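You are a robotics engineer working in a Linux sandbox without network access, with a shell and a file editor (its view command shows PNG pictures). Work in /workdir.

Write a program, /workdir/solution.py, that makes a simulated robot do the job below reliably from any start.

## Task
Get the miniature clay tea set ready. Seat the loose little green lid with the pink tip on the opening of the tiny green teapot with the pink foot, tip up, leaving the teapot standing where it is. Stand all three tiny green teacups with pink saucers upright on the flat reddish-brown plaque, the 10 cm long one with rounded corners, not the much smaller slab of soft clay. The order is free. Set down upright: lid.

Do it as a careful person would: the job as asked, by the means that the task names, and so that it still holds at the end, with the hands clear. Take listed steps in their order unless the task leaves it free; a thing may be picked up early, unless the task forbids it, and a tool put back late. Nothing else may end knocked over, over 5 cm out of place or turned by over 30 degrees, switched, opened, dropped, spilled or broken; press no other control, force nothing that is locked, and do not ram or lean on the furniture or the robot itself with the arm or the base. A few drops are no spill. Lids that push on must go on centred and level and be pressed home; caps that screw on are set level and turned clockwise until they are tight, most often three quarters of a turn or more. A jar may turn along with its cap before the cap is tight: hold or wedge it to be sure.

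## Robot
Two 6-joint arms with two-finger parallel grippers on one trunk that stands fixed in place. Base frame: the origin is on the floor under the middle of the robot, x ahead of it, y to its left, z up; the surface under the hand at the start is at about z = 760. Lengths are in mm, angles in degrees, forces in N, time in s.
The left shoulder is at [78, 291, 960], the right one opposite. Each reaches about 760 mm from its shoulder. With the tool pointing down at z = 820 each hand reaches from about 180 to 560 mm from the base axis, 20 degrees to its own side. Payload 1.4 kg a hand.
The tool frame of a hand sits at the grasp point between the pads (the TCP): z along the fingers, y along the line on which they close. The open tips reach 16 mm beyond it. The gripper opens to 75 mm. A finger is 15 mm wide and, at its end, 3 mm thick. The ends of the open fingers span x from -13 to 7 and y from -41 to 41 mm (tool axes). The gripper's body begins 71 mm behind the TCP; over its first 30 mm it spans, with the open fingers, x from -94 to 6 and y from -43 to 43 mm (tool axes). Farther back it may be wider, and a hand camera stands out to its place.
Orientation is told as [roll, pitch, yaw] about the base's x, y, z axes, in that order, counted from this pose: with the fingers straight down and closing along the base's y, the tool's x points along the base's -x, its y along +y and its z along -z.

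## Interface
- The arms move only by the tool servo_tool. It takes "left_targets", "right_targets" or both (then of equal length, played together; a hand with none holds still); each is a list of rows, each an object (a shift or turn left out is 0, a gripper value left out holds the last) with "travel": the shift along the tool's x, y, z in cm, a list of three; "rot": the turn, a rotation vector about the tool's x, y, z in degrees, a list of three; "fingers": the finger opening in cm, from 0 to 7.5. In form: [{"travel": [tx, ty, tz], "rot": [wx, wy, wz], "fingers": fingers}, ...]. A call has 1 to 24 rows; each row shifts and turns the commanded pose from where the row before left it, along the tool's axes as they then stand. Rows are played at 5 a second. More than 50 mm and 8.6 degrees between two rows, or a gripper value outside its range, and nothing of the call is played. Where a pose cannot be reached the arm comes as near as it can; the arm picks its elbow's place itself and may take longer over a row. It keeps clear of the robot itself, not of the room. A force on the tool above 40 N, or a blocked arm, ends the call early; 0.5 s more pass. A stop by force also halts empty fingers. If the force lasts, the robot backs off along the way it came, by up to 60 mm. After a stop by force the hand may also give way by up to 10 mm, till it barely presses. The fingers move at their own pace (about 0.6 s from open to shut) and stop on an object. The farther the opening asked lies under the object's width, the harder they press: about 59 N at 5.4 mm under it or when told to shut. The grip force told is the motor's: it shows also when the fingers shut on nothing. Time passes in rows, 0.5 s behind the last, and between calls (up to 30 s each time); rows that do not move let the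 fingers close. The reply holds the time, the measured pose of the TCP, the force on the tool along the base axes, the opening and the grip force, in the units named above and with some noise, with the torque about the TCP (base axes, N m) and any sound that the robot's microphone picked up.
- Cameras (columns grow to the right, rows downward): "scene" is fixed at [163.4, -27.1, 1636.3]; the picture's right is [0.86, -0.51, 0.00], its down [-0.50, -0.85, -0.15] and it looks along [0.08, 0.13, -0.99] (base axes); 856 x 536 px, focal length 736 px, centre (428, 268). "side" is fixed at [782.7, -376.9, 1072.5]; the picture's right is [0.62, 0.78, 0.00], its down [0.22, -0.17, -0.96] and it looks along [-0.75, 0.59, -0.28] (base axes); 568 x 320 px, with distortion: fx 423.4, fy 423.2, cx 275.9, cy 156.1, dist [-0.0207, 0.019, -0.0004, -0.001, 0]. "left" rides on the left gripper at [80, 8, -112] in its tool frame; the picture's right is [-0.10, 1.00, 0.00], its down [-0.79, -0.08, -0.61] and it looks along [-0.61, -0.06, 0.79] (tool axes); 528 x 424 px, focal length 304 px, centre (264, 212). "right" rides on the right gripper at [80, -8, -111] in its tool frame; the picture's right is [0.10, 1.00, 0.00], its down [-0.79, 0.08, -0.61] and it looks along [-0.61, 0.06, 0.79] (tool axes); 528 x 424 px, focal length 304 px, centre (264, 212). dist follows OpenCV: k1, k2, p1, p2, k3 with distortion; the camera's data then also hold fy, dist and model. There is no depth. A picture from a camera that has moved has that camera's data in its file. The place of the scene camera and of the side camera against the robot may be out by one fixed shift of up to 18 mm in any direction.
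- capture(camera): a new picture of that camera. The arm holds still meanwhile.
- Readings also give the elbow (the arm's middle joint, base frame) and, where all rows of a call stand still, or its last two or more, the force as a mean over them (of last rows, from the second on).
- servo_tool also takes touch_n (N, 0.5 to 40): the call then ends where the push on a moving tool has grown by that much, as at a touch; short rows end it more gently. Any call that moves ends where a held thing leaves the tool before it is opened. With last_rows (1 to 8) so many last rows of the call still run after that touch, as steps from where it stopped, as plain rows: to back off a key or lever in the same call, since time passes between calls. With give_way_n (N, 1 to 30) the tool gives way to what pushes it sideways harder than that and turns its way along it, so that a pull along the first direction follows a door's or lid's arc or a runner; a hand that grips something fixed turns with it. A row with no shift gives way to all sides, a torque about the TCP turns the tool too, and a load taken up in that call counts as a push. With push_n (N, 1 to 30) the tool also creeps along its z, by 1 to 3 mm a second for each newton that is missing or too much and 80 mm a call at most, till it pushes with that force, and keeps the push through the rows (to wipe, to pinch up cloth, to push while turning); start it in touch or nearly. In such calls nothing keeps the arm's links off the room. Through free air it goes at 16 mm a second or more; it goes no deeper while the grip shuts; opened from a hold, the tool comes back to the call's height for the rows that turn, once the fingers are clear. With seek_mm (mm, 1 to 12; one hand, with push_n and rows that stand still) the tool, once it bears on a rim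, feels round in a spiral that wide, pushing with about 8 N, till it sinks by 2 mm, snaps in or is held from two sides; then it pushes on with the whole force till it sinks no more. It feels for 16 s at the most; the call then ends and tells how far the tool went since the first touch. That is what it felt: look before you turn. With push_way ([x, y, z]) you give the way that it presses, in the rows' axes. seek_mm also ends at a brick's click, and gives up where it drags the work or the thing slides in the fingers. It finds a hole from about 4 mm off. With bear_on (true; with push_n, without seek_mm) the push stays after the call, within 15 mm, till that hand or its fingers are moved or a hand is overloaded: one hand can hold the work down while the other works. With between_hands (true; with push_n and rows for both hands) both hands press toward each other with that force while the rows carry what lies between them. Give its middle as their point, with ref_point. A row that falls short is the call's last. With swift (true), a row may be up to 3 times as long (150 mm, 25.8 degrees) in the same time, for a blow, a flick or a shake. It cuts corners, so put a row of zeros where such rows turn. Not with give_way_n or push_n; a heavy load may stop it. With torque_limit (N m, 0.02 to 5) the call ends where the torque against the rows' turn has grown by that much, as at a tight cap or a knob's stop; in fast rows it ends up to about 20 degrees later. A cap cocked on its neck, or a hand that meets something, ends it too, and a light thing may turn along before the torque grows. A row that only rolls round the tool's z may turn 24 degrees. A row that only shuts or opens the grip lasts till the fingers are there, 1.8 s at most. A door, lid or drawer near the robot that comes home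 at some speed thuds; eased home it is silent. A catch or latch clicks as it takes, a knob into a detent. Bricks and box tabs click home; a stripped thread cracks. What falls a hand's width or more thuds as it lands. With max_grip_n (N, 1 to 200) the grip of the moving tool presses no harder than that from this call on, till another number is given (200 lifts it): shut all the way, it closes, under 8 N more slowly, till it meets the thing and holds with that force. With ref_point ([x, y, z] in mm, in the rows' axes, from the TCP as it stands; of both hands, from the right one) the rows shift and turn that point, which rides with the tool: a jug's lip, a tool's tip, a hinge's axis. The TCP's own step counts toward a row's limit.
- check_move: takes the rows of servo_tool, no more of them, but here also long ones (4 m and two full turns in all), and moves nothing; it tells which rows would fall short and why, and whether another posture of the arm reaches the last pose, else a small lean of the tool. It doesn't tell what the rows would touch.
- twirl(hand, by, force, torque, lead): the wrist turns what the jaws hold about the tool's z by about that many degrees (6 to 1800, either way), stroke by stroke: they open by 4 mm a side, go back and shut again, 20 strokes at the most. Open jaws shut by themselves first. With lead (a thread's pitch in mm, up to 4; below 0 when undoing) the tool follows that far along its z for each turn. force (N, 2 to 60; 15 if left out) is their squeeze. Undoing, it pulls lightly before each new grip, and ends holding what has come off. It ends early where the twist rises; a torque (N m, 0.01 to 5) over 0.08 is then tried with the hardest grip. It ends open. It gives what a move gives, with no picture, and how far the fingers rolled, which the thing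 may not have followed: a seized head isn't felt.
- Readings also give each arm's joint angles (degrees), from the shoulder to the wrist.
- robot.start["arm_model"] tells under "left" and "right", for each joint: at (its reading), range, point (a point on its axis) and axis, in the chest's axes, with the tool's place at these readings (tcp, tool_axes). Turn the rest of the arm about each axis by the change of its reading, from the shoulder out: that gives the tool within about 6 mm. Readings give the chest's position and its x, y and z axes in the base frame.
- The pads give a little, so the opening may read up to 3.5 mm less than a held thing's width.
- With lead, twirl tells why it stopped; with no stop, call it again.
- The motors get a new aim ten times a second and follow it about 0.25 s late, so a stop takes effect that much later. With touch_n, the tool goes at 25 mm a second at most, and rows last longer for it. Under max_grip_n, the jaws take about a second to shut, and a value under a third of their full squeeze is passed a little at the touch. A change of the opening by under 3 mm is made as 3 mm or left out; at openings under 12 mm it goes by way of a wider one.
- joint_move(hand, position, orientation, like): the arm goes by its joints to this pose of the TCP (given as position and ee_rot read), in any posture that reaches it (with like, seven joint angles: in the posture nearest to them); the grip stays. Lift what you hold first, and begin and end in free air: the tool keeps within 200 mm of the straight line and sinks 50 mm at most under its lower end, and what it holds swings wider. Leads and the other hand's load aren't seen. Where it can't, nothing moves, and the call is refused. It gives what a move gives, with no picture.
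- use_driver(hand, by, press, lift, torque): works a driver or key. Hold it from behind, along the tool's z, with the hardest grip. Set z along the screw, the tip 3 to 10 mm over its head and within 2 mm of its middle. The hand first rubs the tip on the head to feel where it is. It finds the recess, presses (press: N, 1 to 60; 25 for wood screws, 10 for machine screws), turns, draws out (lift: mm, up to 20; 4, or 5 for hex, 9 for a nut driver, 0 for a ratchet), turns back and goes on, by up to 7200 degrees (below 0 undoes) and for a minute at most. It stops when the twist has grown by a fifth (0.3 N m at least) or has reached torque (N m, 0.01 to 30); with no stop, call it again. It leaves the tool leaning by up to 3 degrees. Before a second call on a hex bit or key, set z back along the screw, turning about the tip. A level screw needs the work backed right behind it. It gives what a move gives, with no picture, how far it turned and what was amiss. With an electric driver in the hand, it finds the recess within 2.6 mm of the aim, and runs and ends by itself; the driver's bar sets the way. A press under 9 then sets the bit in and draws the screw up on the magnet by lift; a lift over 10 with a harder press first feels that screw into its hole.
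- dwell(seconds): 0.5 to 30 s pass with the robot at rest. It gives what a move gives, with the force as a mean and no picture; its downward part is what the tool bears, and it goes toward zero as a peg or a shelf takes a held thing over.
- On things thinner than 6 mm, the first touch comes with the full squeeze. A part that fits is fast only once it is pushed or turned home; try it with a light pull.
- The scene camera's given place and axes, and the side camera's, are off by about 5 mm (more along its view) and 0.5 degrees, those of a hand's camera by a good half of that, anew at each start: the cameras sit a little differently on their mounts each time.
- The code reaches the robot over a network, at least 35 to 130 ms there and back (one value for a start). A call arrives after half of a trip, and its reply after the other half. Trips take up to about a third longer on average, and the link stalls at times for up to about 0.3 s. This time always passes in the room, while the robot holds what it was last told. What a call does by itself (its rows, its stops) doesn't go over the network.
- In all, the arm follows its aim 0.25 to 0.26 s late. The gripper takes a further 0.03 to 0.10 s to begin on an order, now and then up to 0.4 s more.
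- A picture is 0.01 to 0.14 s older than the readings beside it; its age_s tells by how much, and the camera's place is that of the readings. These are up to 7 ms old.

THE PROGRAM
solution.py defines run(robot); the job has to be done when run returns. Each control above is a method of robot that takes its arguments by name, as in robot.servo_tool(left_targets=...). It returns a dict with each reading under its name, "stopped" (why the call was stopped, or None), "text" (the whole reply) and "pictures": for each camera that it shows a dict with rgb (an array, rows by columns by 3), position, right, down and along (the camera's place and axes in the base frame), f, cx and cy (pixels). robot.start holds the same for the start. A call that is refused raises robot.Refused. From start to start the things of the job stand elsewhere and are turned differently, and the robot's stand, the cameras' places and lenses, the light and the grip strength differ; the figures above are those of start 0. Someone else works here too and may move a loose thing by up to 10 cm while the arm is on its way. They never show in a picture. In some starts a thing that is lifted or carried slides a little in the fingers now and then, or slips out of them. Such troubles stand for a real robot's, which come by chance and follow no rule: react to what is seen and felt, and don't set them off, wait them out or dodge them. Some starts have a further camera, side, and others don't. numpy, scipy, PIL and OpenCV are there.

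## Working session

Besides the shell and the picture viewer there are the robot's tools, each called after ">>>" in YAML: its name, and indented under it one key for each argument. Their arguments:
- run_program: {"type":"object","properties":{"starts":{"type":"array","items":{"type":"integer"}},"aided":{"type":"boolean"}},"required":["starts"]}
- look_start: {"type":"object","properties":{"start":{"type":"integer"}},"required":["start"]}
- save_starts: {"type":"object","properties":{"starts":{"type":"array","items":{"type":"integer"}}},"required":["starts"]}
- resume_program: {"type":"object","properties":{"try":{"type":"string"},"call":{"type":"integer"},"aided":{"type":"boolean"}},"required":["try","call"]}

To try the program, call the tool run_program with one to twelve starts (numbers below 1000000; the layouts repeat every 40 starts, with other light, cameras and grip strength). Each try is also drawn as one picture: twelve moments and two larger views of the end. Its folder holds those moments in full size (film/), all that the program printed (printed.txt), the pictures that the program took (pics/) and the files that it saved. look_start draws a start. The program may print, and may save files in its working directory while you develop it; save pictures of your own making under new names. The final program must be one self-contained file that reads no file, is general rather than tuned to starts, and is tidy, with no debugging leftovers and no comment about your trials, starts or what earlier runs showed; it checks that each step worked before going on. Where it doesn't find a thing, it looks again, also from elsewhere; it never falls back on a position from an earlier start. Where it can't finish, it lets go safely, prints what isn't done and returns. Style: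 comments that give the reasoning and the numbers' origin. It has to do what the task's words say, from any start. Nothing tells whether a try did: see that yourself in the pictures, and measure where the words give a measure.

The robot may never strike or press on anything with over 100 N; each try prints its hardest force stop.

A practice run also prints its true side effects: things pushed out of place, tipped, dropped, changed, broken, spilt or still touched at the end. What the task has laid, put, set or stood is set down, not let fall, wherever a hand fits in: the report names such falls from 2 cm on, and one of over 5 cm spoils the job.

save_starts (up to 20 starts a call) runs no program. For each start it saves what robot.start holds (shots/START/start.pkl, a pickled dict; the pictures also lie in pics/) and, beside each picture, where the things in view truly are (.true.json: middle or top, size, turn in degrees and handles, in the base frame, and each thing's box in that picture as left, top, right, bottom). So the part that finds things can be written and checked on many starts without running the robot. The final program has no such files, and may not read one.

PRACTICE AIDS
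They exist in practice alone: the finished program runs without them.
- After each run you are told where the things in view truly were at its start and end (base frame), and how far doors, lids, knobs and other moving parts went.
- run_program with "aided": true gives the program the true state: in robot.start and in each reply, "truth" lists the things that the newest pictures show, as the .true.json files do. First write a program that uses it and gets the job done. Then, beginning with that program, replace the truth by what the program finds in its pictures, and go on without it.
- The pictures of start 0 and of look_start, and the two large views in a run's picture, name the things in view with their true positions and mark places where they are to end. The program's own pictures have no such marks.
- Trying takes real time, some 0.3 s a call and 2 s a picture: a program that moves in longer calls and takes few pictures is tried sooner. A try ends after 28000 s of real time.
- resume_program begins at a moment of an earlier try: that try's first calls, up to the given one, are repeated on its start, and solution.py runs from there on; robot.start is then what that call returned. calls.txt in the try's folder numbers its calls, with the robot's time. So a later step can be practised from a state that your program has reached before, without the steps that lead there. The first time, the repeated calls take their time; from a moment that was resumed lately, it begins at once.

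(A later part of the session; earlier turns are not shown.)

View /workdir/v/a.png

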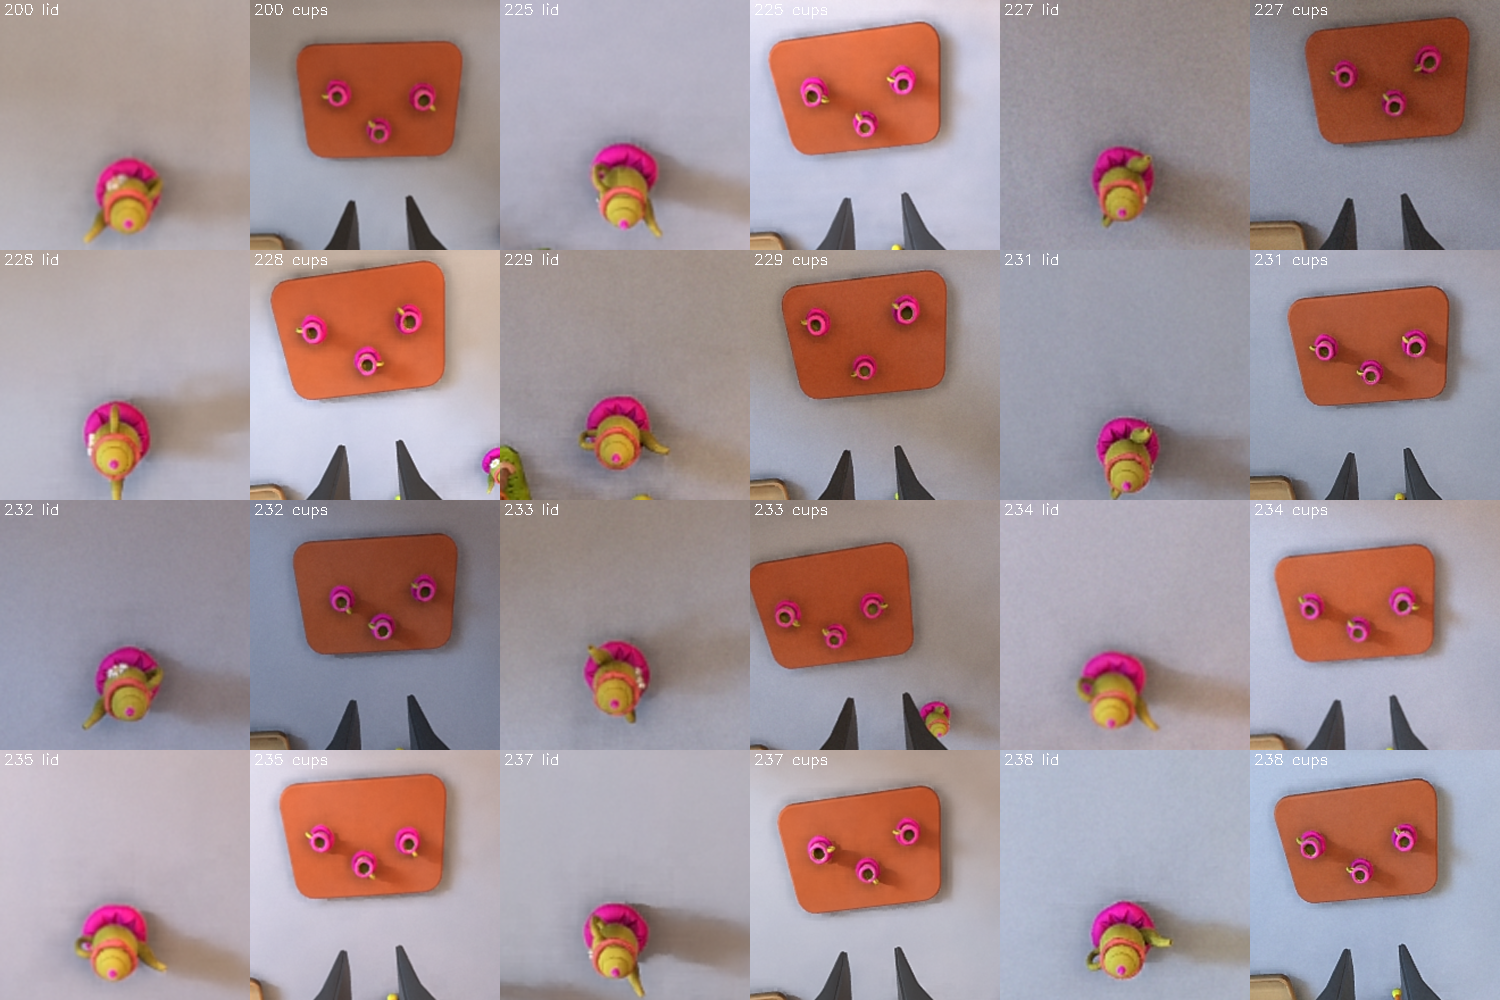

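View /workdir/runs/042_start235/film.png

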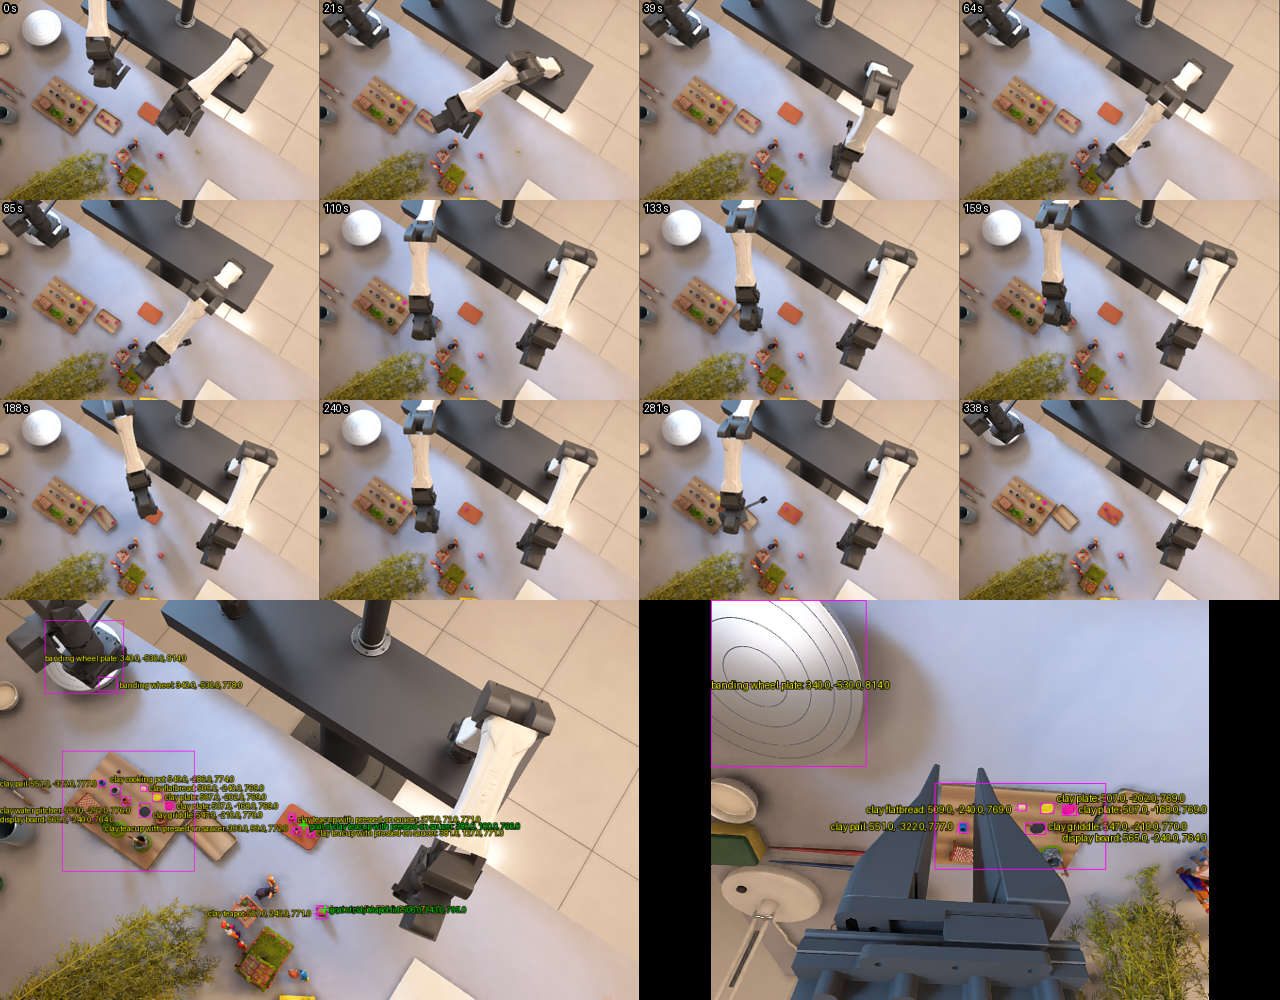

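```bash
cd /workdir && md5sum solution.py final.py && wc -l solution.py && grep -n -i -E "dbg|truth|open\(|imwrite|pickle" solution.py | head; ls runs/042_start235; cat runs/042_start235/printed.txt; ls runs/042_start235/pics | tr '\n' ' '; echo; cut -c1-170 runs/042_start235/calls.txt | sed -n 1,400p | awk 'NR>=60 && NR<=150'
```

```text
8bb6d55c1e5d425b572256dd197d6d67  solution.py
8bb6d55c1e5d425b572256dd197d6d67  final.py
1638 solution.py
calls.txt
film
film.png
pics
printed.txt
solution.py
Done: the lid is seated and the cups are on the plaque.
000_left.json 000_left.png 000_right.json 000_right.png 000_scene.json 000_scene.png 000_side.json 000_side.png 003_scene.json 003_scene.png 005_right.json 005_right.png 007_right.json 007_right.png 011_right.json 011_right.png 013_right.json 013_right.png 016_right.json 016_right.png 020_left.json 020_left.png 022_left.json 022_left.png 025_left.json 025_left.png 028_left.json 028_left.png 030_left.json 030_left.png 032_left.json 032_left.png 035_left.json 035_left.png 037_left.json 037_left.png 039_left.json 039_left.png 050_left.json 050_left.png 053_left.json 053_left.png 056_left.json 056_left.png 059_left.json 059_left.png 062_left.json 062_left.png 066_left.json 066_left.png 070_left.json 070_left.png 073_left.json 073_left.png 078_left.json 078_left.png 084_left.json 084_left.png 086_left.json 086_left.png 090_left.json 090_left.png 094_right.json 094_right.png 096_right.json 096_right.png 100_right.json 100_right.png 112_right.json 112_right.png 115_right.json 115_right.png 121_right.json 121_right.png 130_scene.json 130_scene.png 132_right.json 132_right.png 134_right.json 134_right.png 137_right.json 137_right.png 148_right.json 148_right.png 152_right.json 152_right.png 156_right.json 156_right.png 170_right.json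 170_right.png 172_right.json 172_right.png 174_right.json 174_right.png 185_right.json 185_right.png 189_right.json 189_right.png 197_right.json 197_right.png 205_right.json 205_right.png 208_right.json 208_right.png 213_right.json 213_right.png 227_right.json 227_right.png 229_right.json 229_right.png 231_right.json 231_right.png 242_right.json 242_right.png 245_right.json 245_right.png 249_right.json 249_right.png 252_right.json 252_right.png 256_right.json 256_right.png 269_right.json 269_right.png 272_left.json 272_left.png 275_left.json 275_left.png 278_left.json 278_left.png 
60 73.6 s servo_tool
61 74.3 s servo_tool
62 74.4 s capture
63 78.3 s servo_tool
64 79.1 s servo_tool
65 79.9 s servo_tool
66 79.9 s capture
67 80.9 s servo_tool
68 82.9 s servo_tool
69 84.6 s servo_tool
70 86.4 s servo_tool
71 86.4 s capture
72 88.1 s servo_tool
73 88.2 s capture
74 89.2 s servo_tool
75 91.2 s servo_tool
76 91.2 s capture
77 94.2 s servo_tool
78 97.6 s servo_tool
79 97.6 s capture
80 99.8 s servo_tool
81 99.9 s capture
82 102.4 s servo_tool
83 104.1 s servo_tool
84 104.2 s capture
85 105.8 s servo_tool
86 108.9 s servo_tool
87 109.7 s servo_tool
88 110.4 s servo_tool
89 111.2 s servo_tool
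90 111.9 s servo_tool
91 112.9 s servo_tool
92 114.4 s servo_tool
93 116.2 s servo_tool
94 116.2 s capture
95 120.0 s servo_tool
96 121.0 s servo_tool
97 121.0 s capture
98 125.0 s servo_tool
99 126.0 s servo_tool
100 129.8 s servo_tool
101 130.7 s servo_tool
102 130.8 s capture
103 132.9 s servo_tool
104 134.5 s servo_tool
105 135.5 s servo_tool
106 137.4 s servo_tool
107 138.4 s servo_tool
108 141.5 s servo_tool
109 141.6 s capture
110 145.1 s servo_tool
111 145.1 s capture
112 147.8 s servo_tool
113 147.8 s capture
114 150.9 s servo_tool
115 151.0 s capture
116 152.8 s servo_tool
117 155.9 s servo_tool
118 156.7 s servo_tool
119 157.4 s servo_tool
120 158.2 s servo_tool
121 158.9 s servo_tool
122 160.1 s servo_tool
123 161.7 s servo_tool
124 163.2 s servo_tool
125 163.3 s capture
126 167.2 s servo_tool
127 168.2 s servo_tool
128 168.2 s capture
129 170.4 s servo_tool
130 172.0 s servo_tool
131 175.7 s servo_tool
132 175.7 s capture
133 176.5 s servo_tool
134 177.4 s servo_tool
135 180.8 s servo_tool
136 181.5 s servo_tool
137 182.3 s servo_tool
138 183.1 s servo_tool
139 183.8 s servo_tool
140 184.8 s servo_tool
141 186.3 s servo_tool
142 188.1 s servo_tool
143 190.4 s servo_tool
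144 190.5 s capture
145 192.9 s servo_tool
146 193.0 s capture
147 196.1 s servo_tool
148 196.2 s capture
149 197.7 s servo_tool
150 200.9 s servo_tool
```

```bash
cd /workdir && python3 -c "
from PIL import Image, ImageDraw
d='runs/042_start235/pics/'
names=['003_scene','094_right','096_right','100_right','112_right','115_right','121_right','130_scene','132_right','134_right','137_right','148_right']
W,H=528,424
m=Image.new('RGB',(W*4,H*3))
for i,n in enumerate(names):
    im=Image.open(d+n+'.png').convert('RGB'); im.thumbnail((W,H))
    ImageDraw.Draw(im).text((6,6),n,fill=(255,0,0))
    m.paste(im,((i%4)*W,(i//4)*H))
m.save('/tmp/m235.png')
"
```

```text
(no output)
```

View /tmp/m235.png

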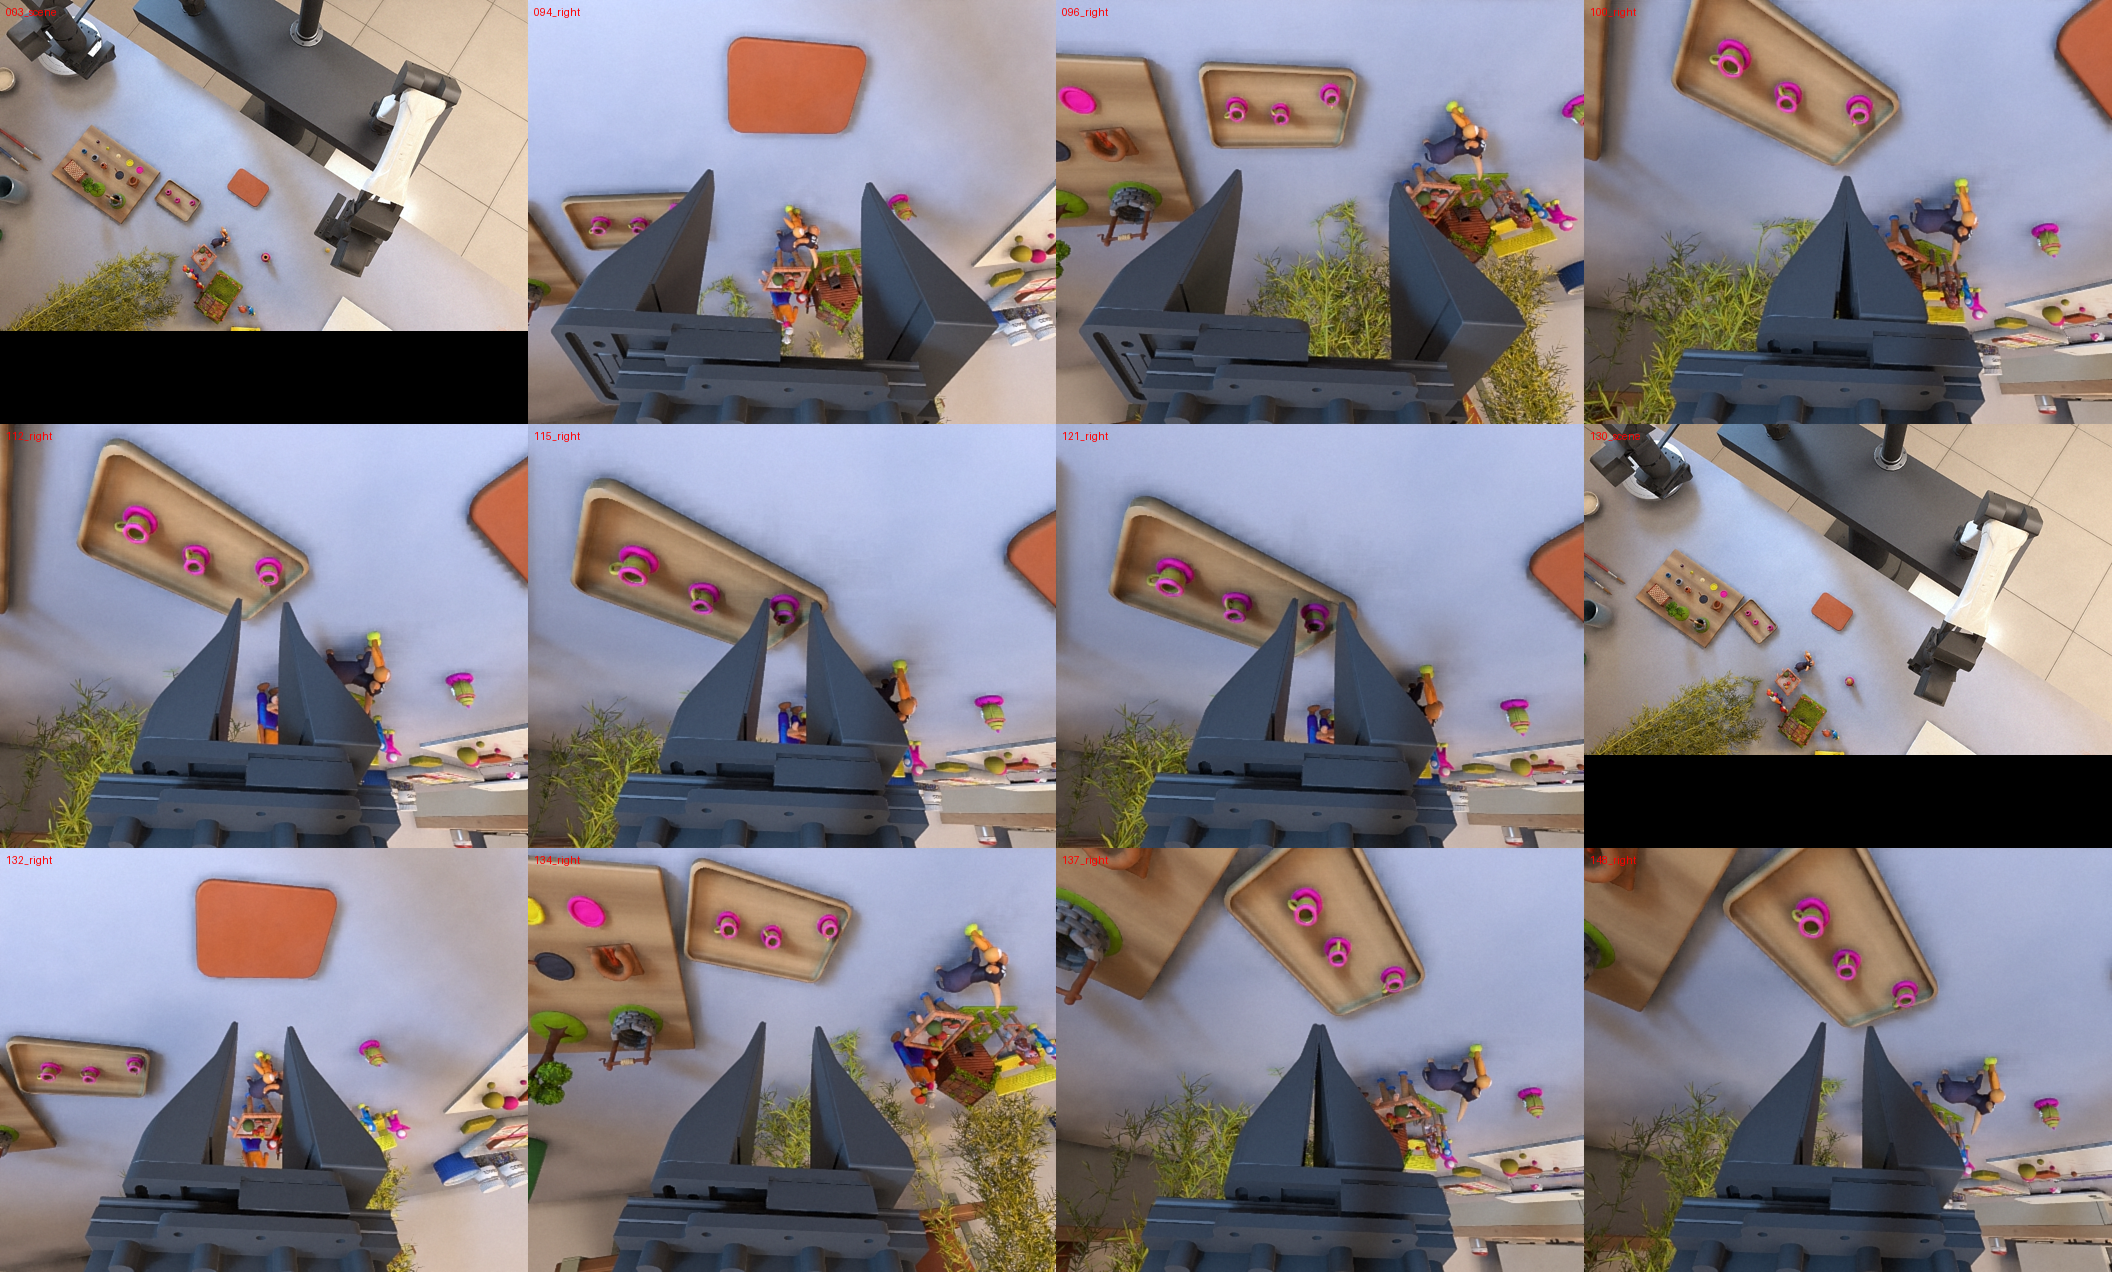

